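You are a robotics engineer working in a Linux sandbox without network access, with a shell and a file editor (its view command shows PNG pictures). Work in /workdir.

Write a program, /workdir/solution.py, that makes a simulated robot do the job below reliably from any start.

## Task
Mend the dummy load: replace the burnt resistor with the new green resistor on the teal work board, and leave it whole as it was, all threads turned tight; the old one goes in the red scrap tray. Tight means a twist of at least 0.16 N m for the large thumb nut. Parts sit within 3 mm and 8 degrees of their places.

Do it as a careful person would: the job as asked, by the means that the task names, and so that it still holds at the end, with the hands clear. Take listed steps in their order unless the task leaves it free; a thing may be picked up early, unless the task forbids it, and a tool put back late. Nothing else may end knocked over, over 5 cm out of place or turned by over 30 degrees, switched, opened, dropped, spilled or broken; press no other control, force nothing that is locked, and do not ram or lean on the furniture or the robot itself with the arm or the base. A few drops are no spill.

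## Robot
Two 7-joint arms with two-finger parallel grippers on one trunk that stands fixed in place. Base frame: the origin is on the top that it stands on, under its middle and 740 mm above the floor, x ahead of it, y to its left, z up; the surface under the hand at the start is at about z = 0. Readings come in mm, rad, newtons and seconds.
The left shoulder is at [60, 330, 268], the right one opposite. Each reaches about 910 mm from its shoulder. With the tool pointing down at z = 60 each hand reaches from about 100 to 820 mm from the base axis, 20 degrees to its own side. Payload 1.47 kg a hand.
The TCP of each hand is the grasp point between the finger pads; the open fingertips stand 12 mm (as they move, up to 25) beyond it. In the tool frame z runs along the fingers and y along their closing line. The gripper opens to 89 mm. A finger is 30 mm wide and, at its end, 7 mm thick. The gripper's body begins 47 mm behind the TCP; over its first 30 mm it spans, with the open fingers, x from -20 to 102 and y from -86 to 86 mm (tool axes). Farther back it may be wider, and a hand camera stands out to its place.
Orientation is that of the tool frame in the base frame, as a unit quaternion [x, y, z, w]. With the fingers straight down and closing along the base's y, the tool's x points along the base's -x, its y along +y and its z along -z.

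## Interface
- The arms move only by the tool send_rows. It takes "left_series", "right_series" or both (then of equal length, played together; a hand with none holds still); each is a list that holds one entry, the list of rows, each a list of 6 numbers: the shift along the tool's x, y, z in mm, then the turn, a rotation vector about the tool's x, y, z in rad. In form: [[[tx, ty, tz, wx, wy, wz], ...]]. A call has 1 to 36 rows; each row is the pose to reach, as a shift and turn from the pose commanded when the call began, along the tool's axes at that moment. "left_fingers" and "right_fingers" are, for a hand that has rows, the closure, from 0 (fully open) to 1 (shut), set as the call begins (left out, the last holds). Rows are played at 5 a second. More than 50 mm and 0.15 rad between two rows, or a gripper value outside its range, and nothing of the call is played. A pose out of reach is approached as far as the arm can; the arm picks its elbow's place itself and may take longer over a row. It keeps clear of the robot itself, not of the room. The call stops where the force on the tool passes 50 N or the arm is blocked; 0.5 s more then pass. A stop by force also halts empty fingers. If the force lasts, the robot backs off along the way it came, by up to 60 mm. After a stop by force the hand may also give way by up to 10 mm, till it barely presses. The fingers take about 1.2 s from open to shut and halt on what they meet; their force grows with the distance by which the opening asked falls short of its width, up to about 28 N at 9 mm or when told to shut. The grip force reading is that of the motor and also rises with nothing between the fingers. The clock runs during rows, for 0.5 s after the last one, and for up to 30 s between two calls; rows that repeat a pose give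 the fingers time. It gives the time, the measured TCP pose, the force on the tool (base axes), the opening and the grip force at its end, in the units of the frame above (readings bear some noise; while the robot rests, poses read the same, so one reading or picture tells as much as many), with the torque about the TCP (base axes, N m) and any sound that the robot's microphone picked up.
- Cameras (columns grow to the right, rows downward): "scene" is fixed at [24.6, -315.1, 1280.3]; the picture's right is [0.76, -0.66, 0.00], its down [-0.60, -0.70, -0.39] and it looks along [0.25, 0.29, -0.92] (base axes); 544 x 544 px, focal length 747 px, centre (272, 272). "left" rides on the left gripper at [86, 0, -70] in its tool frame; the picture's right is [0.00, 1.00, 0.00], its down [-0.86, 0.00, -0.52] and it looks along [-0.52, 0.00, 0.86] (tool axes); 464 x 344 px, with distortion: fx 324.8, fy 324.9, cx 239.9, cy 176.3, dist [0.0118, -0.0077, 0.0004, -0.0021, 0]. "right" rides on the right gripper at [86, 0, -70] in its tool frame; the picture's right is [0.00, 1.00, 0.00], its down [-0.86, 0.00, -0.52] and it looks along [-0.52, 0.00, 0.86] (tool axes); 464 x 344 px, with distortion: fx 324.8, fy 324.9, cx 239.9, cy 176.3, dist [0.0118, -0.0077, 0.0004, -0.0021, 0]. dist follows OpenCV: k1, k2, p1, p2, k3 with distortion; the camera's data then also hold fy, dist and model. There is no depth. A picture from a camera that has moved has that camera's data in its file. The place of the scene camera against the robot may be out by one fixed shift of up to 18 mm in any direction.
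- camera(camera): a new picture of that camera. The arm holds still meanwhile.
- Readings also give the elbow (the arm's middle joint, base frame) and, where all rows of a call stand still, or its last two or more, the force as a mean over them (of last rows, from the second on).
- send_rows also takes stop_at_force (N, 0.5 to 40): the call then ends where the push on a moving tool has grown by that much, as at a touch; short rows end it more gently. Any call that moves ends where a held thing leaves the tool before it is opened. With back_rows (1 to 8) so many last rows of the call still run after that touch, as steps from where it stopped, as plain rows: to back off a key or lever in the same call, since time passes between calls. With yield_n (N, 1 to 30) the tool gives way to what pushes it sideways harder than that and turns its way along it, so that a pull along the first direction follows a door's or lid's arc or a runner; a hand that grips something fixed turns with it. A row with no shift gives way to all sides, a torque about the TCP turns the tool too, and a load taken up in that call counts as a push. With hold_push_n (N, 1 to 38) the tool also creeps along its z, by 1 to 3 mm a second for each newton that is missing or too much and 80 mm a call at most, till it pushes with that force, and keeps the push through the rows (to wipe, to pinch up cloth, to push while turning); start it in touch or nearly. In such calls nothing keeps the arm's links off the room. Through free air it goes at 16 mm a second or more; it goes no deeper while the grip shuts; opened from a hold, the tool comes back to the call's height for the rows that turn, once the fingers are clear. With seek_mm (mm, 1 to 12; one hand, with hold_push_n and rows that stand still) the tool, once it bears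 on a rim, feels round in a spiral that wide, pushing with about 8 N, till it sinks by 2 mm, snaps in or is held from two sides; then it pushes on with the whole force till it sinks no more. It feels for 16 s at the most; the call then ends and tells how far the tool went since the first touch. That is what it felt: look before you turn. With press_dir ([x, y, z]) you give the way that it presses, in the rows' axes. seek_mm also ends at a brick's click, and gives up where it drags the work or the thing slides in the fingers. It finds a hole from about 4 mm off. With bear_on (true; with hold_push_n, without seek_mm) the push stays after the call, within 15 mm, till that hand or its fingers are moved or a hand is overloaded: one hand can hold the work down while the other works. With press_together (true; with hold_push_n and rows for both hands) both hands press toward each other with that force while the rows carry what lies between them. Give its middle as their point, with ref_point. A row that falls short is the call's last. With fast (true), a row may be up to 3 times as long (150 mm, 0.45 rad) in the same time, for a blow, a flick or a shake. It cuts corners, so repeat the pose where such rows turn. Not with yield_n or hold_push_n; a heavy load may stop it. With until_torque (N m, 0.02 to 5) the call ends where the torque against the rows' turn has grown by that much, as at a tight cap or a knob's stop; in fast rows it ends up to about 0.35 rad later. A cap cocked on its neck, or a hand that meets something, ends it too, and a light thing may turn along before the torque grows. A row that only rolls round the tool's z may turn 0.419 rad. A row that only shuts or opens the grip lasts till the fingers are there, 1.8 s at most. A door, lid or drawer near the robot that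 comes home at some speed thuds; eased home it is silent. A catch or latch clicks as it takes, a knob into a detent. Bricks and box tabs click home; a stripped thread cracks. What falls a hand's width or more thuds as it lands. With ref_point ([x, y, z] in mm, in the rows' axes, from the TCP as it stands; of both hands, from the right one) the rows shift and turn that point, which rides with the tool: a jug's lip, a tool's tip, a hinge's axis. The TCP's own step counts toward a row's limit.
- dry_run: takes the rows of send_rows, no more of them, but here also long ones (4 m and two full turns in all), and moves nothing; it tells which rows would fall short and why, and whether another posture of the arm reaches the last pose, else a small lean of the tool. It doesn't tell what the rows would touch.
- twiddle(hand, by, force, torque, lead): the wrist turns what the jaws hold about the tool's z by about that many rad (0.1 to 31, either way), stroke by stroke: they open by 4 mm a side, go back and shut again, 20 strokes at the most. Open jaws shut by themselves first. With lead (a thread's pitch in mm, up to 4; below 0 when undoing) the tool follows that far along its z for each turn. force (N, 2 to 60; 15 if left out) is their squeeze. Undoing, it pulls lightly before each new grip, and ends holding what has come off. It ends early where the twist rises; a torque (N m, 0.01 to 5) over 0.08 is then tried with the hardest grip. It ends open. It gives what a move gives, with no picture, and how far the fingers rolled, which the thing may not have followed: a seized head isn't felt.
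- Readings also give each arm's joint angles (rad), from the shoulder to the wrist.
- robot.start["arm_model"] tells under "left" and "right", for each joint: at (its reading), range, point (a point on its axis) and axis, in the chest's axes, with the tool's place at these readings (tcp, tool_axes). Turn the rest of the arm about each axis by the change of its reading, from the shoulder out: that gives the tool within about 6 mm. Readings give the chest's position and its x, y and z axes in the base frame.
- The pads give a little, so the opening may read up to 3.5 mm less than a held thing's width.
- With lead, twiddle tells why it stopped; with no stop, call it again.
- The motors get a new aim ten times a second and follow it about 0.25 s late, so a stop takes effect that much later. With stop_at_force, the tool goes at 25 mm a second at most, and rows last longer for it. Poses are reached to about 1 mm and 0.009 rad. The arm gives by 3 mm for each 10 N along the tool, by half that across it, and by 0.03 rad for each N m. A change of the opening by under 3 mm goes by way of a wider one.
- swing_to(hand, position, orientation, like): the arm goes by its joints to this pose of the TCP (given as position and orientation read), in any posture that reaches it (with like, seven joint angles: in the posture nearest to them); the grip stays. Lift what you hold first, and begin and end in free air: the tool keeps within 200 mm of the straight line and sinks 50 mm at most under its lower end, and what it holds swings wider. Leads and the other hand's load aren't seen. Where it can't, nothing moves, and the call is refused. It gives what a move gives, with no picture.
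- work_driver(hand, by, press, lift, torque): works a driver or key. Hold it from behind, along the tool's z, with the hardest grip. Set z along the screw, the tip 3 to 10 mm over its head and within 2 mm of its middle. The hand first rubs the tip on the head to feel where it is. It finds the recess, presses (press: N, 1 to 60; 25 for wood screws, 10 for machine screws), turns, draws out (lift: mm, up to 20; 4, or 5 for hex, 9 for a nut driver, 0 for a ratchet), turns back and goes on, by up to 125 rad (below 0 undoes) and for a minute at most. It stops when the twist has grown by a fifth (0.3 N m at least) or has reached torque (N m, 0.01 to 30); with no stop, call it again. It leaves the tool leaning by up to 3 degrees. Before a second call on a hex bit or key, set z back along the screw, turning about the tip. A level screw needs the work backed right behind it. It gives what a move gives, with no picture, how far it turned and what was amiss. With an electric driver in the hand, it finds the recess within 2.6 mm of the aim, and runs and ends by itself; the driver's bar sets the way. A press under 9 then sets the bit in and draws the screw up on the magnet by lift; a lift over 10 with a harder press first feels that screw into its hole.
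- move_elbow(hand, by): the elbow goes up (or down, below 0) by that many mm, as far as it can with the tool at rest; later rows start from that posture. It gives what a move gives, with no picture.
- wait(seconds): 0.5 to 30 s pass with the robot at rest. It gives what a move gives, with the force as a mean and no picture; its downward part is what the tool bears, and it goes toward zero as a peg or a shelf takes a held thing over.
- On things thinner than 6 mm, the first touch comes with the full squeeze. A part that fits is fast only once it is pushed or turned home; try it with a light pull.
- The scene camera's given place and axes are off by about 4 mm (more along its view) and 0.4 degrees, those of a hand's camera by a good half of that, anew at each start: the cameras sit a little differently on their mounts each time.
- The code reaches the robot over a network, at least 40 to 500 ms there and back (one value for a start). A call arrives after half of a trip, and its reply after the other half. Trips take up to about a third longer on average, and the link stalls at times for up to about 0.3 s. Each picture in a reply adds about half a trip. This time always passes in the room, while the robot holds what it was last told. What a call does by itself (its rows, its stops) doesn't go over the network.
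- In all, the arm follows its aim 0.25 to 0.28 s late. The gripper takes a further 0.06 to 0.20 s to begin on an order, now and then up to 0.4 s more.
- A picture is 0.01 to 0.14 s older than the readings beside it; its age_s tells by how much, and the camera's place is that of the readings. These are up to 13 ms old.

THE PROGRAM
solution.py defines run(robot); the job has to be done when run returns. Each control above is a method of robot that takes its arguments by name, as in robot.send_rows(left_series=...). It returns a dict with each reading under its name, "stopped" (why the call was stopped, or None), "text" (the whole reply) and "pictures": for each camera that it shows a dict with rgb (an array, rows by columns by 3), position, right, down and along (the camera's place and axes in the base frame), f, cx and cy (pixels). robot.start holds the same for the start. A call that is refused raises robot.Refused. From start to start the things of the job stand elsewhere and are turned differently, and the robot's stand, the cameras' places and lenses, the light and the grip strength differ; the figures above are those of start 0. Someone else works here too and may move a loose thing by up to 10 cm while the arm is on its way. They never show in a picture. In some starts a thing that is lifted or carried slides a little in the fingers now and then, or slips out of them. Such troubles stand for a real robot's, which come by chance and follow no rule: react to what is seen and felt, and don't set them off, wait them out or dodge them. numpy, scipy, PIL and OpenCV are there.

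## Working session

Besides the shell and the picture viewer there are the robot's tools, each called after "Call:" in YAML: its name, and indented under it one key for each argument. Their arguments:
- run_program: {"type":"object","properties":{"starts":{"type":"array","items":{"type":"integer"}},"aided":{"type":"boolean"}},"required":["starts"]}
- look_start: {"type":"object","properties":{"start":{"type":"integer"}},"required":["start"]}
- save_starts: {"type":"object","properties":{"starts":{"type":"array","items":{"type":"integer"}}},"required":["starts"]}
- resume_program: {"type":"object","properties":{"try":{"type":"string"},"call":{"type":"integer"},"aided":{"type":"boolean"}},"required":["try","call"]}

Start 0 reads:
time_s: 0.0
left_position: [348.4, 178.7, 373.8]
left_orientation: [0.0, 1.0, 0.0, 0.0]
left_wrist_force: [0.1, 0.3, 0.4]
left_wrist_torque: [-0.03, 0.02, -0.02]
left_width: 88.9
left_gripper_force: 0.0
left_joint angles: [1.063, -0.56, -0.403, 2.086, -0.209, 1.58, -2.428]
left_elbow: [22.2, 440.3, 543.0]
right_position: [373.1, -119.5, 317.5]
right_orientation: [0.0, 1.0, 0.0, 0.0]
right_wrist_force: [0.6, 0.3, -0.2]
right_wrist_torque: [0.01, 0.0, 0.01]
right_width: 88.8
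right_gripper_force: 0.1
right_joint angles: [0.84, -0.354, -0.208, 2.131, -0.073, 1.358, -2.482]
right_elbow: [31.1, -377.1, 562.3]
chest position: [-0.0, -0.1, 267.8]
chest axes: [[1.0, 0.0, 0.0], [0.0, 1.0, 0.0], [0.0, 0.0, 1.0]]
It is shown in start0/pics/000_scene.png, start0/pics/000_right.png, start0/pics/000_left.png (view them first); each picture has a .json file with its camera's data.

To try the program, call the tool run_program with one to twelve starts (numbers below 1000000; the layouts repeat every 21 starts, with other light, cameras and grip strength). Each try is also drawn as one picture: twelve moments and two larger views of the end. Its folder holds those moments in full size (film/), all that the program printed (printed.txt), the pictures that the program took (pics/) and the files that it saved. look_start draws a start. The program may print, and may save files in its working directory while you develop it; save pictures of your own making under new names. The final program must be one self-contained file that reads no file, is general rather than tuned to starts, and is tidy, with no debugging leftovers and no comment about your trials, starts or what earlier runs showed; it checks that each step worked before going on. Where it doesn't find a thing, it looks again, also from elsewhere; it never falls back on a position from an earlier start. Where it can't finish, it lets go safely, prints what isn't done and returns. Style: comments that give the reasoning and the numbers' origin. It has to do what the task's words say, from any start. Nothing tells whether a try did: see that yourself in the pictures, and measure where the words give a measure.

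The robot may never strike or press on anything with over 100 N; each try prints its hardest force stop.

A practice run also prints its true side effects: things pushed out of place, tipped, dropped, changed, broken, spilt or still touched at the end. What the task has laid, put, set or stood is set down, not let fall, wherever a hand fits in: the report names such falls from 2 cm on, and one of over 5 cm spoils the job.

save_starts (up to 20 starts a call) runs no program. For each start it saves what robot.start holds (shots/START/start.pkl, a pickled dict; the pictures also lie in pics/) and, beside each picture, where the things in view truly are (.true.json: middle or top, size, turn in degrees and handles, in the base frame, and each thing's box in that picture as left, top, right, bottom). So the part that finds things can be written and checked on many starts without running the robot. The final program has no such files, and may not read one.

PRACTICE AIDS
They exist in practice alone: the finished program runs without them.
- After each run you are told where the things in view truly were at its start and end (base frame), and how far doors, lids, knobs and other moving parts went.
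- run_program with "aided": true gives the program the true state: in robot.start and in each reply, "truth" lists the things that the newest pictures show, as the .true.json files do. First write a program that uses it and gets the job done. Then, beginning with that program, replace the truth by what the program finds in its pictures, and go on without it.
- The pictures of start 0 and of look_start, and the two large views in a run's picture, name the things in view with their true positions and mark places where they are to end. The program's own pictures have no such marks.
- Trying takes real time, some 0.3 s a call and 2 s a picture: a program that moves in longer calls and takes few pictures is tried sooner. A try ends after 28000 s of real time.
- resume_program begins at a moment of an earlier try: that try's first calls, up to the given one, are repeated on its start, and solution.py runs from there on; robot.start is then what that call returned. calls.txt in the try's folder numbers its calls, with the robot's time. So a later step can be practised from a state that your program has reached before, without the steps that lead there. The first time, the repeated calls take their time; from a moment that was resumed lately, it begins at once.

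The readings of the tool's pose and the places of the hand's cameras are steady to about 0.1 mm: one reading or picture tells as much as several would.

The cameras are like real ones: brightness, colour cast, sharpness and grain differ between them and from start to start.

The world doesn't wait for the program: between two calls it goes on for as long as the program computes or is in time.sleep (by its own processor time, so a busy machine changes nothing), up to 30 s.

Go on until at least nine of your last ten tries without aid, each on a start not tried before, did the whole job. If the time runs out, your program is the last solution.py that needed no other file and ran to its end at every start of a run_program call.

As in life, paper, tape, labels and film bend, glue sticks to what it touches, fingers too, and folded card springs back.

```bash
cd /workdir; ls -laR . | head -50; cat start0/pics/*.json; nproc; free -g; python3 -c "import numpy, scipy, cv2, PIL; print(numpy.__version__, scipy.__version__, cv2.__version__, PIL.__version__)"; python3 --version
```

```text
.:
total 16
drwxr-xr-x  4 agent agent 4096 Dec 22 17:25 .
drwxr-xr-x 22 root  root  4096 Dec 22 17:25 ..
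drwxr-xr-x  2 agent agent 4096 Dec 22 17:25 pics
drwxr-xr-x  3 agent agent 4096 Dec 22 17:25 start0

./pics:
total 8
drwxr-xr-x 2 agent agent 4096 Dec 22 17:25 .
drwxr-xr-x 4 agent agent 4096 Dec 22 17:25 ..

./start0:
total 12
drwxr-xr-x 3 agent agent 4096 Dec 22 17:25 .
drwxr-xr-x 4 agent agent 4096 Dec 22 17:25 ..
drwxr-xr-x 2 agent agent 4096 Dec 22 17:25 pics

./start0/pics:
total 836
drwxr-xr-x 2 agent agent   4096 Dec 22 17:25 .
drwxr-xr-x 3 agent agent   4096 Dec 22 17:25 ..
-rw-r--r-- 1 agent agent    270 Jan  1  1970 000_left.json
-rw-r--r-- 1 agent agent 203829 Jan  1  1970 000_left.png
-rw-r--r-- 1 agent agent    274 Jan  1  1970 000_right.json
-rw-r--r-- 1 agent agent 189910 Jan  1  1970 000_right.png
-rw-r--r-- 1 agent agent    195 Jan  1  1970 000_scene.json
-rw-r--r-- 1 agent agent 435810 Jan  1  1970 000_scene.png
{"position": [264.6, 177.8, 443.0], "right": [-0.0005, 1.0, -0.0003], "down": [0.8559, 0.0007, 0.5171], "along": [0.5171, -0.0, -0.8559], "f": 324.8, "cx": 239.9, "cy": 176.3, "fy": 324.9, "dist": [0.0118, -0.0077, 0.0004, -0.0021, 0], "model": "radial", "age_s": 0.028}{"position": [287.2, -121.0, 388.9], "right": [-0.0002, 1.0, -0.0006], "down": [0.8559, 0.0005, 0.5171], "along": [0.5171, -0.0003, -0.8559], "f": 324.8, "cx": 239.9, "cy": 176.3, "fy": 324.9, "dist": [0.0118, -0.0077, 0.0004, -0.0021, 0], "model": "radial", "age_s": 0.018}{"position": [24.6, -315.1, 1280.3], "right": [0.7552, -0.6555, 0.0], "down": [-0.6045, -0.6965, -0.3866], "along": [0.2534, 0.292, -0.9222], "f": 747.3, "cx": 272.0, "cy": 272.0, "age_s": 0.099}2
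               total        used        free      shared  buff/cache   available
Mem:               3           0           3           0           0           3
Swap:              0           0           0
2.3.5 1.16.1 4.12.0 12.3.0
Python 3.13.15
```

View /workdir/start0/pics/000_scene.png

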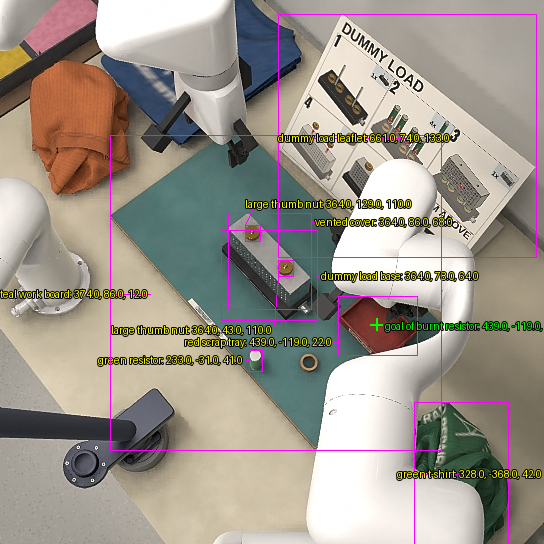

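View /workdir/start0/pics/000_right.png

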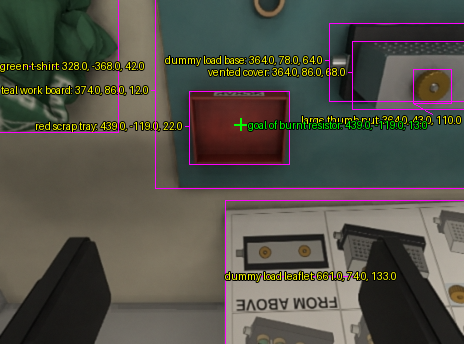

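View /workdir/start0/pics/000_left.png

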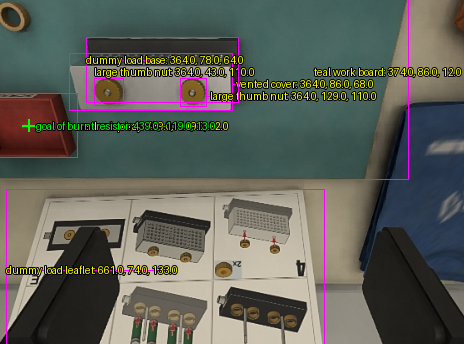

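Call:
save_starts:
  starts: [0,1,2,3,4,5,6,7,8,9,10,11,12,13,14,15,16,17,18,19]

```text
shots/0: start.pkl, pics/000_scene.true.json, pics/000_right.true.json, pics/000_left.true.json
shots/1: start.pkl, pics/000_scene.true.json, pics/000_right.true.json, pics/000_left.true.json
shots/2: start.pkl, pics/000_scene.true.json, pics/000_right.true.json, pics/000_left.true.json
shots/3: start.pkl, pics/000_scene.true.json, pics/000_right.true.json, pics/000_left.true.json
shots/4: start.pkl, pics/000_scene.true.json, pics/000_right.true.json, pics/000_left.true.json
shots/5: start.pkl, pics/000_scene.true.json, pics/000_right.true.json, pics/000_left.true.json
shots/6: start.pkl, pics/000_scene.true.json, pics/000_right.true.json, pics/000_left.true.json
shots/7: start.pkl, pics/000_scene.true.json, pics/000_right.true.json, pics/000_left.true.json
shots/8: start.pkl, pics/000_scene.true.json, pics/000_right.true.json, pics/000_left.true.json
shots/9: start.pkl, pics/000_scene.true.json, pics/000_right.true.json, pics/000_left.true.json
shots/10: start.pkl, pics/000_scene.true.json, pics/000_right.true.json, pics/000_left.true.json
shots/11: start.pkl, pics/000_scene.true.json, pics/000_right.true.json, pics/000_left.true.json
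shots/12: start.pkl, pics/000_scene.true.json, pics/000_right.true.json, pics/000_left.true.json
shots/13: start.pkl, pics/000_scene.true.json, pics/000_right.true.json, pics/000_left.true.json
shots/14: start.pkl, pics/000_scene.true.json, pics/000_right.true.json, pics/000_left.true.json
shots/15: start.pkl, pics/000_scene.true.json, pics/000_right.true.json, pics/000_left.true.json
shots/16: start.pkl, pics/000_scene.true.json, pics/000_right.true.json, pics/000_left.true.json
shots/17: start.pkl, pics/000_scene.true.json, pics/000_right.true.json, pics/000_left.true.json
shots/18: start.pkl, pics/000_scene.true.json, pics/000_right.true.json, pics/000_left.true.json
shots/19: start.pkl, pics/000_scene.true.json, pics/000_right.true.json, pics/000_left.true.json
```

```bash
cd /workdir; ls shots/0 shots/0/pics; cat shots/0/pics/000_scene.true.json; echo; python3 -c "
import pickle
d=pickle.load(open('shots/0/start.pkl','rb'))
for k,v in d.items():
    if k=='pictures':
        for c,p in v.items(): print(c,{a:(b if a!='rgb' else b.shape) for a,b in p.items()})
    else: print(k,repr(v))
"
```

```text
shots/0:
pics
start.pkl

shots/0/pics:
000_left.json
000_left.png
000_left.true.json
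000_right.json
000_right.png
000_right.true.json
000_scene.json
000_scene.png
000_scene.true.json
{"time_s": 0.0, "things": [{"name": "green resistor", "centre": [233.0, -31.0, 41.0], "size": [19.0, 19.0, 64.0], "yaw": -142.0, "tilt": 0, "foot_top_z": [9.0, 73.0], "box": [249, 350, 262, 371]}, {"name": "vented cover", "centre": [364.0, 86.0, 68.0], "size": [164.0, 46.0, 70.0], "yaw": -90.0, "tilt": 0, "foot_top_z": [33.0, 103.0], "box": [228, 213, 311, 309]}, {"name": "large thumb nut", "centre": [364.0, 129.0, 110.0], "size": [26.0, 26.0, 14.0], "yaw": -90.0, "tilt": 0, "foot_top_z": [103.0, 117.0], "box": [245, 225, 260, 241]}, {"name": "large thumb nut", "centre": [364.0, 43.0, 110.0], "size": [26.0, 26.0, 14.0], "yaw": -90.0, "tilt": 0, "foot_top_z": [103.0, 117.0], "box": [278, 260, 293, 276]}, {"name": "red scrap tray", "top": [439.0, -119.0, 13.0], "size": [102.0, 76.0], "yaw": 90.0}, {"name": "red scrap tray", "centre": [439.0, -119.0, 22.0], "size": [110.0, 84.0, 26.0], "yaw": -90.0, "tilt": 0, "foot_top_z": [9.0, 35.0], "box": [338, 296, 417, 355]}, {"name": "dummy load base", "centre": [364.0, 78.0, 64.0], "size": [196.0, 76.0, 110.0], "yaw": -90.0, "tilt": 0, "foot_top_z": [9.0, 119.0], "box": [221, 230, 317, 320]}, {"name": "teal work board", "centre": [374.0, 86.0, 12.0], "size": [580.0, 320.0, 23.0], "yaw": -90.0, "tilt": 0, "foot_top_z": [0.0, 23.0], "box": [110, 135, 441, 450]}, {"name": "green t-shirt", "centre": [328.0, -368.0, 42.0], "corners": [[180.0, -382.0, 7.0], [356.0, -490.0, 21.0], [430.0, -356.0, 40.0], [281.0, -249.0, 5.0]], "top_z": 152.0, "own_corners": [[292.0, -247.0, 2.0], [195.0, -401.0, 11.0], [265.0, -426.0, 11.0], [342.0, -315.0, 1.0]], "lies_open": 0.12, "neck": [277.0, -473.0, 8.0], "box": [414, 402, 508, 544]}, {"name": "dummy load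 leaflet", "centre": [661.0, 74.0, 133.0], "size": [420.0, 193.0, 265.0], "yaw": -87.0, "tilt": 0, "foot_top_z": [0.0, 265.0], "box": [278, 14, 536, 257]}]}
stopped None
text 'time_s: 0.0\nleft_position: [348.4, 178.7, 373.8]\nleft_orientation: [0.0, 1.0, 0.0, 0.0]\nleft_wrist_force: [0.1, 0.3, 0.4]\nleft_wrist_torque: [-0.03, 0.02, -0.02]\nleft_width: 88.9\nleft_gripper_force: 0.0\nleft_joint angles: [1.063, -0.56, -0.403, 2.086, -0.209, 1.58, -2.428]\nleft_elbow: [22.2, 440.3, 543.0]\nright_position: [373.1, -119.5, 317.5]\nright_orientation: [0.0, 1.0, 0.0, 0.0]\nright_wrist_force: [0.6, 0.3, -0.2]\nright_wrist_torque: [0.01, 0.0, 0.01]\nright_width: 88.8\nright_gripper_force: 0.1\nright_joint angles: [0.84, -0.354, -0.208, 2.131, -0.073, 1.358, -2.482]\nright_elbow: [31.1, -377.1, 562.3]\nchest position: [-0.0, -0.1, 267.8]\nchest axes: [[1.0, 0.0, 0.0], [0.0, 1.0, 0.0], [0.0, 0.0, 1.0]]'
time_s 0.0
left_position [348.4, 178.7, 373.8]
left_orientation [0.0, 1.0, 0.0, 0.0]
left_wrist_force [0.1, 0.3, 0.4]
left_wrist_torque [-0.03, 0.02, -0.02]
left_width 88.9
left_gripper_force 0.0
left_joint angles [1.063, -0.56, -0.403, 2.086, -0.209, 1.58, -2.428]
left_elbow [22.2, 440.3, 543.0]
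right_position [373.1, -119.5, 317.5]
right_orientation [0.0, 1.0, 0.0, 0.0]
right_wrist_force [0.6, 0.3, -0.2]
right_wrist_torque [0.01, 0.0, 0.01]
right_width 88.8
right_gripper_force 0.1
right_joint angles [0.84, -0.354, -0.208, 2.131, -0.073, 1.358, -2.482]
right_elbow [31.1, -377.1, 562.3]
chest position [-0.0, -0.1, 267.8]
chest axes [[1.0, 0.0, 0.0], [0.0, 1.0, 0.0], [0.0, 0.0, 1.0]]
scene {'position': array([  24.6, -315.1, 1280.3]), 'right': array([ 0.7552, -0.6555,  0.    ]), 'down': array([-0.6045, -0.6965, -0.3866]), 'along': array([ 0.2534,  0.292 , -0.9222]), 'f': 747.3, 'cx': 272.0, 'cy': 272.0, 'age_s': 0.099, 'rgb': (544, 544, 3)}
right {'position': array([ 287.2, -121. ,  388.9]), 'right': array([-2.e-04,  1.e+00, -6.e-04]), 'down': array([8.559e-01, 5.000e-04, 5.171e-01]), 'along': array([ 5.171e-01, -3.000e-04, -8.559e-01]), 'f': 324.8, 'cx': 239.9, 'cy': 176.3, 'fy': 324.9, 'dist': array([ 0.0118, -0.0077,  0.0004, -0.0021,  0.    ]), 'model': 'radial', 'age_s': 0.018, 'rgb': (344, 464, 3)}
left {'position': array([264.6, 177.8, 443. ]), 'right': array([-5.e-04,  1.e+00, -3.e-04]), 'down': array([8.559e-01, 7.000e-04, 5.171e-01]), 'along': array([ 0.5171, -0.    , -0.8559]), 'f': 324.8, 'cx': 239.9, 'cy': 176.3, 'fy': 324.9, 'dist': array([ 0.0118, -0.0077,  0.0004, -0.0021,  0.    ]), 'model': 'radial', 'age_s': 0.028, 'rgb': (344, 464, 3)}
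arm_model {'left': {'at': [1.06256, -0.55973, -0.40282, 2.08532, -0.20979, 1.57882, -2.4274], 'range': [[-3.05433, 3.05433], [-2.02458, 2.05949], [-3.05433, 3.05433], [-0.05236, 3.15905], [-3.05433, 3.05433], [-1.65806, 3.10669], [-3.05433, 3.05433]], 'point': [[60.0, 330.0, 0.0], [60.0, 330.0, 0.0], [-15.7, 465.9, 248.3], [22.2, 440.1, 274.0], [291.1, 228.4, 352.5], [291.1, 228.4, 352.5], [348.5, 178.6, 255.5]], 'axis': [[0.0, 0.0, -1.0], [0.8736, 0.4866, 0.0], [0.2584, -0.4638, -0.8474], [0.642, 0.7379, -0.2081], [-0.7555, 0.655, -0.008], [0.6551, 0.7556, 0.0001], [0.0, -0.0001, 1.0]], 'slides': [False, False, False, False, False, False, False], 'tcp': [348.5, 178.6, 105.7], 'tool_axes': [[-1.0, 0.0, 0.0], [0.0, 1.0, 0.0001], [0.0, 0.0001, -1.0]]}, 'right': {'at': [0.8395, -0.355, -0.20717, 2.1314, -0.07313, 1.35856, -2.48116], 'range': [[-3.05433, 3.05433], [-2.02458, 2.05949], [-3.05433, 3.05433], [-0.05236, 3.15905], [-3.05433, 3.05433], [-1.65806, 3.10669], [-3.05433, 3.05433]], 'point': [[60.0, -330.0, 0.0], [60.0, -330.0, 0.0], [-8.0, -405.8, 274.8], [32.2, -377.2, 292.6], [313.0, -166.3, 296.1], [313.0, -166.3, 296.1], [373.0, -119.7, 199.1]], 'axis': [[0.0, 0.0, 1.0], [-0.7444, 0.6678, 0.0], [-0.2321, -0.2587, 0.9376], [-0.5996, 0.7971, 0.0715], [0.7721, 0.5996, -0.2105], [-0.6134, 0.7898, 0.0001], [0.0, 0.0001, -1.0]], 'slides': [False, False, False, False, False, False, False], 'tcp': [373.0, -119.6, 49.3], 'tool_axes': [[-1.0, 0.0001, 0.0], [0.0001, 1.0, 0.0001], [0.0, 0.0001, -1.0]]}}
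```

```bash
cd /workdir; mkdir -p tmp; cat > tmp/summ.py <<'E'
import pickle, json, numpy as np
from PIL import Image
for s in range(20):
    d=pickle.load(open(f'shots/{s}/start.pkl','rb'))
    T={}
    for c in ['scene','left','right']:
        for t in json.load(open(f'shots/{s}/pics/000_{c}.true.json'))['things']:
            if 'centre' in t: T[(t['name'],tuple(t['centre']))]=t
    print('---',s,d['left_position'],d['right_position'],d['chest position'],d['scene']['position'], d['arm_model']['left']['point'][0])
    for (n,c),t in T.items():
        print('   ',n,c,t.get('size'),t.get('yaw'),t.get('tilt'),t.get('foot_top_z'))
ims=[pickle.load(open(f'shots/{s}/start.pkl','rb'))['scene']['rgb'] for s in range(20)]
print([i.shape for i in ims])
for k in range(0,20,6):
    W=Image.new('RGB',(544*3,544*2))
    for j,im in enumerate(ims[k:k+6]):
        W.paste(Image.fromarray(im),((j%3)*544,(j//3)*544))
    W.save(f'tmp/sc{k}.png')
E
python3 tmp/summ.py
```

```text
Traceback (most recent call last):
  File "/workdir/tmp/summ.py", line 9, in <module>
    print('---',s,d['left_position'],d['right_position'],d['chest position'],d['scene']['position'], d['arm_model']['left']['point'][0])
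                                                                             ~^^^^^^^^^
KeyError: 'scene'
```

```bash
cd /workdir; sed -i "s/d\['scene'\]/d['pictures']['scene']/; s/'rb'))\['scene'\]/'rb'))['pictures']['scene']/" tmp/summ.py; python3 tmp/summ.py
```

```text
--- 0 [348.4, 178.7, 373.8] [373.1, -119.5, 317.5] [-0.0, -0.1, 267.8] [  24.6 -315.1 1280.3] [60.0, 330.0, 0.0]
    green resistor (233.0, -31.0, 41.0) [19.0, 19.0, 64.0] -142.0 0 [9.0, 73.0]
    vented cover (364.0, 86.0, 68.0) [164.0, 46.0, 70.0] -90.0 0 [33.0, 103.0]
    large thumb nut (364.0, 129.0, 110.0) [26.0, 26.0, 14.0] -90.0 0 [103.0, 117.0]
    large thumb nut (364.0, 43.0, 110.0) [26.0, 26.0, 14.0] -90.0 0 [103.0, 117.0]
    red scrap tray (439.0, -119.0, 22.0) [110.0, 84.0, 26.0] -90.0 0 [9.0, 35.0]
    dummy load base (364.0, 78.0, 64.0) [196.0, 76.0, 110.0] -90.0 0 [9.0, 119.0]
    teal work board (374.0, 86.0, 12.0) [580.0, 320.0, 23.0] -90.0 0 [0.0, 23.0]
    green t-shirt (328.0, -368.0, 42.0) None None None None
    dummy load leaflet (661.0, 74.0, 133.0) [420.0, 193.0, 265.0] -87.0 0 [0.0, 265.0]
--- 1 [373.6, 117.0, 360.3] [418.8, -196.7, 280.5] [0.1, 0.1, 268.1] [ 127.8 -143.3 1005. ] [60.0, 330.0, 0.0]
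    green resistor (223.0, -65.0, 41.0) [19.0, 19.0, 64.0] -83.0 0 [9.0, 73.0]
    vented cover (364.0, 36.0, 68.0) [164.0, 46.0, 70.0] -90.0 0 [33.0, 103.0]
    large thumb nut (364.0, 79.0, 110.0) [26.0, 26.0, 14.0] -90.0 0 [103.0, 117.0]
    large thumb nut (364.0, -7.0, 110.0) [26.0, 26.0, 14.0] -90.0 0 [103.0, 117.0]
    red scrap tray (397.0, -171.0, 22.0) [110.0, 84.0, 26.0] 160.0 0 [9.0, 35.0]
    green t-shirt (329.0, -418.0, 42.0) None None None None
    dummy load base (364.0, 28.0, 64.0) [196.0, 76.0, 110.0] -90.0 0 [9.0, 119.0]
    teal work board (374.0, 36.0, 12.0) [580.0, 320.0, 23.0] -90.0 0 [0.0, 23.0]
    dummy load leaflet (664.0, 28.0, 133.0) [420.0, 193.0, 265.0] -91.0 0 [0.0, 265.0]
--- 2 [431.6, 431.0, 280.7] [462.9, -0.3, 331.0] [-0.0, -0.1, 267.9] [ -64.7  240.4 1292.7] [60.0, 330.0, 0.0]
    green resistor (271.0, 153.0, 41.0) [19.0, 19.0, 64.0] -107.0 0 [9.0, 73.0]
    vented cover (364.0, 136.0, 68.0) [164.0, 46.0, 70.0] -90.0 0 [33.0, 103.0]
    large thumb nut (364.0, 179.0, 110.0) [26.0, 26.0, 14.0] -90.0 0 [103.0, 117.0]
    large thumb nut (364.0, 93.0, 110.0) [26.0, 26.0, 14.0] -90.0 0 [103.0, 117.0]
    orange t-shirt (278.0, 598.0, 51.0) None None None None
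    red scrap tray (397.0, -49.0, 22.0) [110.0, 84.0, 26.0] -81.0 0 [9.0, 35.0]
    dummy load leaflet (652.0, 113.0, 133.0) [420.0, 193.0, 265.0] -90.0 0 [0.0, 265.0]
    folded blue t-shirt (583.0, 587.0, 29.0) [286.0, 372.0, 20.0] -89.0 0 [20.0, 39.0]
    dummy load base (364.0, 128.0, 64.0) [196.0, 76.0, 110.0] -90.0 0 [9.0, 119.0]
    folded blue t-shirt (588.0, 593.0, 10.0) [286.0, 372.0, 20.0] -91.0 0 [0.0, 20.0]
    teal work board (374.0, 136.0, 12.0) [580.0, 320.0, 23.0] -90.0 0 [0.0, 23.0]
--- 3 [415.4, 388.7, 337.6] [462.7, -0.3, 279.0] [-0.1, -0.0, 268.0] [120.3  10.4 934.6] [60.0, 330.0, 0.0]
    green resistor (404.0, 270.0, 41.0) [19.0, 19.0, 64.0] -74.0 0 [9.0, 73.0]
    vented cover (364.0, 136.0, 68.0) [164.0, 46.0, 70.0] -90.0 0 [33.0, 103.0]
    large thumb nut (364.0, 179.0, 110.0) [26.0, 26.0, 14.0] -90.0 0 [103.0, 117.0]
    large thumb nut (364.0, 93.0, 110.0) [26.0, 26.0, 14.0] -90.0 0 [103.0, 117.0]
    red scrap tray (401.0, -61.0, 22.0) [110.0, 84.0, 26.0] 147.0 0 [9.0, 35.0]
    dummy load leaflet (654.0, 118.0, 133.0) [420.0, 193.0, 265.0] -92.0 0 [0.0, 265.0]
    dummy load base (364.0, 128.0, 64.0) [196.0, 76.0, 110.0] -90.0 0 [9.0, 119.0]
    teal work board (374.0, 136.0, 12.0) [580.0, 320.0, 23.0] -90.0 0 [0.0, 23.0]
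    orange t-shirt (278.0, 598.0, 51.0) None None None None
    folded blue t-shirt (583.0, 587.0, 29.0) [286.0, 372.0, 20.0] -89.0 0 [20.0, 39.0]
    green t-shirt (328.0, -318.0, 42.0) None None None None
    folded blue t-shirt (588.0, 593.0, 10.0) [286.0, 372.0, 20.0] -91.0 0 [0.0, 20.0]
--- 4 [409.3, 216.3, 320.5] [432.8, -164.4, 296.9] [0.1, 0.2, 268.1] [165.7  67.1 998.7] [60.0, 330.0, 0.0]
    green resistor (263.0, 20.0, 41.0) [19.0, 19.0, 64.0] 32.0 0 [9.0, 73.0]
    vented cover (364.0, 36.0, 68.0) [164.0, 46.0, 70.0] -90.0 0 [33.0, 103.0]
    large thumb nut (364.0, 79.0, 110.0) [26.0, 26.0, 14.0] -90.0 0 [103.0, 117.0]
    large thumb nut (364.0, -7.0, 110.0) [26.0, 26.0, 14.0] -90.0 0 [103.0, 117.0]
    dummy load base (364.0, 28.0, 64.0) [196.0, 76.0, 110.0] -90.0 0 [9.0, 119.0]
    red scrap tray (219.0, -124.0, 22.0) [110.0, 84.0, 26.0] 179.0 0 [9.0, 35.0]
    teal work board (374.0, 36.0, 12.0) [580.0, 320.0, 23.0] -90.0 0 [0.0, 23.0]
    dummy load leaflet (655.0, 46.0, 133.0) [420.0, 193.0, 265.0] -89.0 0 [0.0, 265.0]
    green t-shirt (329.0, -418.0, 42.0) None None None None
    orange t-shirt (278.0, 498.0, 51.0) None None None None
    folded blue t-shirt (582.0, 487.0, 29.0) [286.0, 372.0, 20.0] -89.0 0 [20.0, 39.0]
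--- 5 [347.2, 181.3, 341.1] [369.8, -128.4, 368.3] [-0.2, 0.1, 267.8] [101.5 748.7 493.9] [60.0, 330.0, 0.0]
    green resistor (236.0, -196.0, 41.0) [19.0, 19.0, 64.0] 123.0 0 [9.0, 73.0]
    vented cover (364.0, 36.0, 68.0) [164.0, 46.0, 70.0] -90.0 0 [33.0, 103.0]
    large thumb nut (364.0, 79.0, 110.0) [26.0, 26.0, 14.0] -90.0 0 [103.0, 117.0]
    large thumb nut (364.0, -7.0, 110.0) [26.0, 26.0, 14.0] -90.0 0 [103.0, 117.0]
    dummy load base (364.0, 28.0, 64.0) [196.0, 76.0, 110.0] -90.0 0 [9.0, 119.0]
    teal work board (374.0, 36.0, 12.0) [580.0, 320.0, 23.0] -90.0 0 [0.0, 23.0]
    red scrap tray (241.0, 8.0, 22.0) [110.0, 84.0, 26.0] 19.0 0 [9.0, 35.0]
    dummy load leaflet (654.0, 77.0, 133.0) [420.0, 193.0, 265.0] -88.0 0 [0.0, 265.0]
    orange t-shirt (278.0, 498.0, 51.0) None None None None
    green t-shirt (329.0, -418.0, 42.0) None None None None
--- 6 [441.0, 140.6, 283.4] [343.4, -188.1, 350.7] [0.1, -0.2, 267.9] [  69.1 -151.1  945.7] [60.0, 330.0, 0.0]
    green resistor (328.0, -224.0, 41.0) [19.0, 19.0, 64.0] -135.0 0 [9.0, 73.0]
    vented cover (364.0, 36.0, 68.0) [164.0, 46.0, 70.0] -90.0 0 [33.0, 103.0]
    large thumb nut (364.0, 79.0, 110.0) [26.0, 26.0, 14.0] -90.0 0 [103.0, 117.0]
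    large thumb nut (364.0, -7.0, 110.0) [26.0, 26.0, 14.0] -90.0 0 [103.0, 117.0]
    dummy load base (364.0, 28.0, 64.0) [196.0, 76.0, 110.0] -90.0 0 [9.0, 119.0]
    teal work board (374.0, 36.0, 12.0) [580.0, 320.0, 23.0] -90.0 0 [0.0, 23.0]
    dummy load leaflet (663.0, 51.0, 133.0) [420.0, 193.0, 265.0] -90.0 0 [0.0, 265.0]
    red scrap tray (439.0, -169.0, 22.0) [110.0, 84.0, 26.0] -90.0 0 [9.0, 35.0]
    green t-shirt (328.0, -418.0, 42.0) None None None None
--- 7 [481.8, 90.0, 377.8] [409.3, -216.1, 299.9] [0.1, 0.1, 268.1] [127.9 626.5 640.3] [60.0, 330.0, 0.0]
    green resistor (447.0, -40.0, 41.0) [19.0, 19.0, 64.0] -38.0 0 [9.0, 73.0]
    vented cover (364.0, -14.0, 68.0) [164.0, 46.0, 70.0] -90.0 0 [33.0, 103.0]
    large thumb nut (364.0, 29.0, 110.0) [26.0, 26.0, 14.0] -90.0 0 [103.0, 117.0]
    large thumb nut (364.0, -57.0, 110.0) [26.0, 26.0, 14.0] -90.0 0 [103.0, 117.0]
    red scrap tray (217.0, -215.0, 22.0) [110.0, 84.0, 26.0] 60.0 0 [9.0, 35.0]
    dummy load base (364.0, -22.0, 64.0) [196.0, 76.0, 110.0] -90.0 0 [9.0, 119.0]
    dummy load leaflet (662.0, -4.0, 133.0) [420.0, 193.0, 265.0] -91.0 0 [0.0, 265.0]
    teal work board (374.0, -14.0, 12.0) [580.0, 320.0, 23.0] -90.0 0 [0.0, 23.0]
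    green t-shirt (329.0, -468.0, 42.0) None None None None
--- 8 [389.6, 250.0, 324.8] [439.8, -143.8, 276.7] [0.0, 0.1, 268.0] [135.1 175.6 979.7] [60.0, 330.0, 0.0]
    green resistor (275.0, 130.0, 41.0) [19.0, 19.0, 64.0] 28.0 0 [9.0, 73.0]
    vented cover (364.0, 36.0, 68.0) [164.0, 46.0, 70.0] -90.0 0 [33.0, 103.0]
    large thumb nut (364.0, 79.0, 110.0) [26.0, 26.0, 14.0] -90.0 0 [103.0, 117.0]
    large thumb nut (364.0, -7.0, 110.0) [26.0, 26.0, 14.0] -90.0 0 [103.0, 117.0]
    dummy load leaflet (651.0, 7.0, 133.0) [420.0, 193.0, 265.0] -90.0 0 [0.0, 265.0]
    dummy load base (364.0, 28.0, 64.0) [196.0, 76.0, 110.0] -90.0 0 [9.0, 119.0]
    teal work board (374.0, 36.0, 12.0) [580.0, 320.0, 23.0] -90.0 0 [0.0, 23.0]
    red scrap tray (221.0, -134.0, 22.0) [110.0, 84.0, 26.0] -142.0 0 [9.0, 35.0]
    green t-shirt (329.0, -418.0, 42.0) None None None None
    orange t-shirt (278.0, 498.0, 51.0) None None None None
    folded blue t-shirt (582.0, 487.0, 29.0) [286.0, 372.0, 20.0] -89.0 0 [20.0, 39.0]
    folded blue t-shirt (588.0, 494.0, 10.0) [286.0, 372.0, 20.0] -91.0 0 [0.0, 20.0]
--- 9 [363.7, 145.4, 374.2] [354.9, -165.2, 321.8] [-0.0, 0.1, 268.1] [ -12.6 -146.2 1333.8] [60.0, 330.0, 0.0]
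    green resistor (433.0, 95.0, 41.0) [19.0, 19.0, 64.0] -176.0 0 [9.0, 73.0]
    vented cover (364.0, 36.0, 68.0) [164.0, 46.0, 70.0] -90.0 0 [33.0, 103.0]
    large thumb nut (364.0, 79.0, 110.0) [26.0, 26.0, 14.0] -90.0 0 [103.0, 117.0]
    large thumb nut (364.0, -7.0, 110.0) [26.0, 26.0, 14.0] -90.0 0 [103.0, 117.0]
    red scrap tray (229.0, -161.0, 22.0) [110.0, 84.0, 26.0] -79.0 0 [9.0, 35.0]
    dummy load base (364.0, 28.0, 64.0) [196.0, 76.0, 110.0] -90.0 0 [9.0, 119.0]
    teal work board (374.0, 36.0, 12.0) [580.0, 320.0, 23.0] -90.0 0 [0.0, 23.0]
    green t-shirt (329.0, -418.0, 42.0) None None None None
    dummy load leaflet (666.0, 57.0, 133.0) [420.0, 193.0, 265.0] -89.0 0 [0.0, 265.0]
--- 10 [404.6, 224.7, 334.4] [363.8, -145.2, 346.3] [0.1, 0.0, 268.1] [ -84.1   -3.  1307.8] [60.0, 330.0, 0.0]
    green resistor (224.0, 97.0, 41.0) [19.0, 19.0, 64.0] 153.0 0 [9.0, 73.0]
    vented cover (314.0, 36.0, 68.0) [164.0, 46.0, 70.0] -90.0 0 [33.0, 103.0]
    large thumb nut (314.0, 79.0, 110.0) [26.0, 26.0, 14.0] -90.0 0 [103.0, 117.0]
    large thumb nut (314.0, -7.0, 110.0) [26.0, 26.0, 14.0] -90.0 0 [103.0, 117.0]
    red scrap tray (223.0, -205.0, 22.0) [110.0, 84.0, 26.0] -14.0 0 [9.0, 35.0]
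    dummy load base (314.0, 28.0, 64.0) [196.0, 76.0, 110.0] -90.0 0 [9.0, 119.0]
    dummy load leaflet (608.0, 31.0, 133.0) [420.0, 193.0, 265.0] -92.0 0 [0.0, 265.0]
    teal work board (324.0, 36.0, 12.0) [580.0, 320.0, 23.0] -90.0 0 [0.0, 23.0]
    green t-shirt (279.0, -418.0, 42.0) None None None None
    folded blue t-shirt (532.0, 487.0, 29.0) [286.0, 372.0, 20.0] -89.0 0 [20.0, 39.0]
    orange t-shirt (228.0, 498.0, 51.0) None None None None
    folded blue t-shirt (538.0, 494.0, 10.0) [286.0, 372.0, 20.0] -91.0 0 [0.0, 20.0]
--- 11 [347.6, 180.3, 378.0] [369.2, -130.8, 345.1] [-0.1, 0.1, 267.8] [-135.2  153.1 1248.5] [60.0, 330.0, 0.0]
    green resistor (351.0, 163.0, 41.0) [19.0, 19.0, 64.0] 104.0 0 [9.0, 73.0]
    vented cover (314.0, 36.0, 68.0) [164.0, 46.0, 70.0] -90.0 0 [33.0, 103.0]
    large thumb nut (314.0, 79.0, 110.0) [26.0, 26.0, 14.0] -90.0 0 [103.0, 117.0]
    large thumb nut (314.0, -7.0, 110.0) [26.0, 26.0, 14.0] -90.0 0 [103.0, 117.0]
    red scrap tray (326.0, -180.0, 22.0) [110.0, 84.0, 26.0] 23.0 0 [9.0, 35.0]
    dummy load base (314.0, 28.0, 64.0) [196.0, 76.0, 110.0] -90.0 0 [9.0, 119.0]
    teal work board (324.0, 36.0, 12.0) [580.0, 320.0, 23.0] -90.0 0 [0.0, 23.0]
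    dummy load leaflet (612.0, 74.0, 133.0) [420.0, 193.0, 265.0] -90.0 0 [0.0, 265.0]
    green t-shirt (279.0, -418.0, 42.0) None None None None
--- 12 [345.5, 307.8, 359.1] [382.4, -84.1, 374.7] [-0.1, -0.2, 268.0] [ 28.7  61.6 911.5] [60.0, 330.0, 0.0]
    green resistor (445.0, 147.0, 41.0) [19.0, 19.0, 64.0] 67.0 0 [9.0, 73.0]
    vented cover (364.0, 136.0, 68.0) [164.0, 46.0, 70.0] -90.0 0 [33.0, 103.0]
    large thumb nut (364.0, 179.0, 110.0) [26.0, 26.0, 14.0] -90.0 0 [103.0, 117.0]
    large thumb nut (364.0, 93.0, 110.0) [26.0, 26.0, 14.0] -90.0 0 [103.0, 117.0]
    red scrap tray (439.0, -69.0, 22.0) [110.0, 84.0, 26.0] -90.0 0 [9.0, 35.0]
    dummy load base (364.0, 128.0, 64.0) [196.0, 76.0, 110.0] -90.0 0 [9.0, 119.0]
    teal work board (374.0, 136.0, 12.0) [580.0, 320.0, 23.0] -90.0 0 [0.0, 23.0]
    green t-shirt (328.0, -318.0, 42.0) None None None None
    orange t-shirt (278.0, 598.0, 51.0) None None None None
    dummy load leaflet (650.0, 157.0, 133.0) [420.0, 193.0, 265.0] -89.0 0 [0.0, 265.0]
--- 13 [391.7, 246.0, 341.1] [375.9, -110.3, 337.7] [0.1, 0.2, 267.9] [ 32.4 132.5 932.7] [60.0, 330.0, 0.0]
    green resistor (272.0, 107.0, 41.0) [19.0, 19.0, 64.0] 67.0 0 [9.0, 73.0]
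    vented cover (364.0, 86.0, 68.0) [164.0, 46.0, 70.0] -90.0 0 [33.0, 103.0]
    large thumb nut (364.0, 129.0, 110.0) [26.0, 26.0, 14.0] -90.0 0 [103.0, 117.0]
    large thumb nut (364.0, 43.0, 110.0) [26.0, 26.0, 14.0] -90.0 0 [103.0, 117.0]
    red scrap tray (439.0, -119.0, 22.0) [110.0, 84.0, 26.0] -90.0 0 [9.0, 35.0]
    dummy load base (364.0, 78.0, 64.0) [196.0, 76.0, 110.0] -90.0 0 [9.0, 119.0]
    teal work board (374.0, 86.0, 12.0) [580.0, 320.0, 23.0] -90.0 0 [0.0, 23.0]
    green t-shirt (329.0, -368.0, 42.0) None None None None
    dummy load leaflet (652.0, 49.0, 133.0) [420.0, 193.0, 265.0] -90.0 0 [0.0, 265.0]
    orange t-shirt (278.0, 548.0, 51.0) None None None None
--- 14 [324.1, 219.4, 366.9] [379.2, -97.1, 380.1] [0.1, -0.1, 267.9] [ 116.4   67.8 1013.9] [60.0, 330.0, 0.0]
    green resistor (226.0, 44.0, 41.0) [19.0, 19.0, 64.0] 103.0 0 [9.0, 73.0]
    vented cover (364.0, 136.0, 68.0) [164.0, 46.0, 70.0] -90.0 0 [33.0, 103.0]
    large thumb nut (364.0, 179.0, 110.0) [26.0, 26.0, 14.0] -90.0 0 [103.0, 117.0]
    large thumb nut (364.0, 93.0, 110.0) [26.0, 26.0, 14.0] -90.0 0 [103.0, 117.0]
    dummy load base (364.0, 128.0, 64.0) [196.0, 76.0, 110.0] -90.0 0 [9.0, 119.0]
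    red scrap tray (354.0, -120.0, 22.0) [110.0, 84.0, 26.0] 126.0 0 [9.0, 35.0]
    teal work board (374.0, 136.0, 12.0) [580.0, 320.0, 23.0] -90.0 0 [0.0, 23.0]
    green t-shirt (329.0, -318.0, 42.0) None None None None
    dummy load leaflet (658.0, 106.0, 133.0) [420.0, 193.0, 265.0] -89.0 0 [0.0, 265.0]
--- 15 [392.6, 244.8, 340.6] [375.5, -110.7, 343.6] [-0.0, 0.1, 268.0] [111.9  13.7 963.5] [60.0, 330.0, 0.0]
    green resistor (365.0, 166.0, 41.0) [19.0, 19.0, 64.0] -32.0 0 [9.0, 73.0]
    vented cover (314.0, 36.0, 68.0) [164.0, 46.0, 70.0] -90.0 0 [33.0, 103.0]
    large thumb nut (314.0, 79.0, 110.0) [26.0, 26.0, 14.0] -90.0 0 [103.0, 117.0]
    large thumb nut (314.0, -7.0, 110.0) [26.0, 26.0, 14.0] -90.0 0 [103.0, 117.0]
    red scrap tray (337.0, -181.0, 22.0) [110.0, 84.0, 26.0] -17.0 0 [9.0, 35.0]
    dummy load base (314.0, 28.0, 64.0) [196.0, 76.0, 110.0] -90.0 0 [9.0, 119.0]
    teal work board (324.0, 36.0, 12.0) [580.0, 320.0, 23.0] -90.0 0 [0.0, 23.0]
    dummy load leaflet (615.0, 79.0, 133.0) [420.0, 193.0, 265.0] -89.0 0 [0.0, 265.0]
    folded blue t-shirt (532.0, 487.0, 29.0) [286.0, 372.0, 20.0] -89.0 0 [20.0, 39.0]
    orange t-shirt (228.0, 498.0, 51.0) None None None None
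    folded blue t-shirt (538.0, 494.0, 10.0) [286.0, 372.0, 20.0] -91.0 0 [0.0, 20.0]
    green t-shirt (279.0, -418.0, 42.0) None None None None
--- 16 [376.9, 268.7, 300.3] [389.1, -44.5, 332.4] [-0.1, 0.1, 268.1] [ 76.7 209.4 969.3] [60.0, 330.0, 0.0]
    green resistor (305.0, -136.0, 41.0) [19.0, 19.0, 64.0] -114.0 0 [9.0, 73.0]
    vented cover (364.0, 136.0, 68.0) [164.0, 46.0, 70.0] -90.0 0 [33.0, 103.0]
    large thumb nut (364.0, 179.0, 110.0) [26.0, 26.0, 14.0] -90.0 0 [103.0, 117.0]
    large thumb nut (364.0, 93.0, 110.0) [26.0, 26.0, 14.0] -90.0 0 [103.0, 117.0]
    dummy load base (364.0, 128.0, 64.0) [196.0, 76.0, 110.0] -90.0 0 [9.0, 119.0]
    teal work board (374.0, 136.0, 12.0) [580.0, 320.0, 23.0] -90.0 0 [0.0, 23.0]
    red scrap tray (209.0, -13.0, 21.0) [110.0, 84.0, 26.0] 99.0 10 [0.0, 43.0]
    dummy load leaflet (667.0, 54.0, 133.0) [420.0, 193.0, 265.0] -91.0 0 [0.0, 265.0]
    green t-shirt (329.0, -318.0, 42.0) None None None None
    orange t-shirt (278.0, 598.0, 51.0) None None None None
--- 17 [355.9, 163.3, 346.7] [366.9, -137.2, 317.5] [0.0, 0.1, 268.0] [ -11.7  -81.6 1350. ] [60.0, 330.0, 0.0]
    green resistor (243.0, 52.0, 41.0) [19.0, 19.0, 64.0] 65.0 0 [9.0, 73.0]
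    vented cover (364.0, 36.0, 68.0) [164.0, 46.0, 70.0] -90.0 0 [33.0, 103.0]
    large thumb nut (364.0, 79.0, 110.0) [26.0, 26.0, 14.0] -90.0 0 [103.0, 117.0]
    large thumb nut (364.0, -7.0, 110.0) [26.0, 26.0, 14.0] -90.0 0 [103.0, 117.0]
    red scrap tray (363.0, -203.0, 22.0) [110.0, 84.0, 26.0] -34.0 0 [9.0, 35.0]
    dummy load base (364.0, 28.0, 64.0) [196.0, 76.0, 110.0] -90.0 0 [9.0, 119.0]
    teal work board (374.0, 36.0, 12.0) [580.0, 320.0, 23.0] -90.0 0 [0.0, 23.0]
    green t-shirt (329.0, -418.0, 42.0) None None None None
    dummy load leaflet (656.0, 57.0, 133.0) [420.0, 193.0, 265.0] -93.0 0 [0.0, 265.0]
--- 18 [416.4, 334.3, 281.1] [381.6, -87.9, 350.3] [-0.1, 0.2, 268.0] [ 39.4  95.1 897.1] [60.0, 330.0, 0.0]
    green resistor (361.0, -45.0, 41.0) [19.0, 19.0, 64.0] 41.0 0 [9.0, 73.0]
    vented cover (364.0, 136.0, 68.0) [164.0, 46.0, 70.0] -90.0 0 [33.0, 103.0]
    large thumb nut (364.0, 179.0, 110.0) [26.0, 26.0, 14.0] -90.0 0 [103.0, 117.0]
    large thumb nut (364.0, 93.0, 110.0) [26.0, 26.0, 14.0] -90.0 0 [103.0, 117.0]
    dummy load base (364.0, 128.0, 64.0) [196.0, 76.0, 110.0] -90.0 0 [9.0, 119.0]
    red scrap tray (439.0, -69.0, 22.0) [110.0, 84.0, 26.0] -90.0 0 [9.0, 35.0]
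    teal work board (374.0, 136.0, 12.0) [580.0, 320.0, 23.0] -90.0 0 [0.0, 23.0]
    dummy load leaflet (665.0, 128.0, 133.0) [420.0, 193.0, 265.0] -89.0 0 [0.0, 265.0]
    orange t-shirt (278.0, 598.0, 51.0) None None None None
    green t-shirt (328.0, -318.0, 42.0) None None None None
    folded blue t-shirt (583.0, 587.0, 29.0) [286.0, 372.0, 20.0] -89.0 0 [20.0, 39.0]
    folded blue t-shirt (588.0, 593.0, 10.0) [286.0, 372.0, 20.0] -91.0 0 [0.0, 20.0]
--- 19 [396.5, 238.5, 327.4] [376.1, -109.9, 304.9] [-0.1, -0.2, 268.0] [153.6 110.8 988.2] [60.0, 330.0, 0.0]
    green resistor (245.0, 41.0, 41.0) [19.0, 19.0, 64.0] 161.0 0 [9.0, 73.0]
    vented cover (364.0, 36.0, 68.0) [164.0, 46.0, 70.0] -90.0 0 [33.0, 103.0]
    large thumb nut (364.0, 79.0, 110.0) [26.0, 26.0, 14.0] -90.0 0 [103.0, 117.0]
    large thumb nut (364.0, -7.0, 110.0) [26.0, 26.0, 14.0] -90.0 0 [103.0, 117.0]
    dummy load base (364.0, 28.0, 64.0) [196.0, 76.0, 110.0] -90.0 0 [9.0, 119.0]
    red scrap tray (244.0, -52.0, 22.0) [110.0, 84.0, 26.0] -23.0 0 [9.0, 35.0]
    teal work board (374.0, 36.0, 12.0) [580.0, 320.0, 23.0] -90.0 0 [0.0, 23.0]
    dummy load leaflet (653.0, 20.0, 133.0) [420.0, 193.0, 265.0] -92.0 0 [0.0, 265.0]
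    orange t-shirt (278.0, 498.0, 51.0) None None None None
    green t-shirt (329.0, -418.0, 42.0) None None None None
    folded blue t-shirt (582.0, 487.0, 29.0) [286.0, 372.0, 20.0] -89.0 0 [20.0, 39.0]
    folded blue t-shirt (588.0, 494.0, 10.0) [286.0, 372.0, 20.0] -91.0 0 [0.0, 20.0]
[(544, 544, 3), (544, 544, 3), (544, 544, 3), (544, 544, 3), (544, 544, 3), (544, 544, 3), (544, 544, 3), (544, 544, 3), (544, 544, 3), (544, 544, 3), (544, 544, 3), (544, 544, 3), (544, 544, 3), (544, 544, 3), (544, 544, 3), (544, 544, 3), (544, 544, 3), (544, 544, 3), (544, 544, 3), (544, 544, 3)]
```

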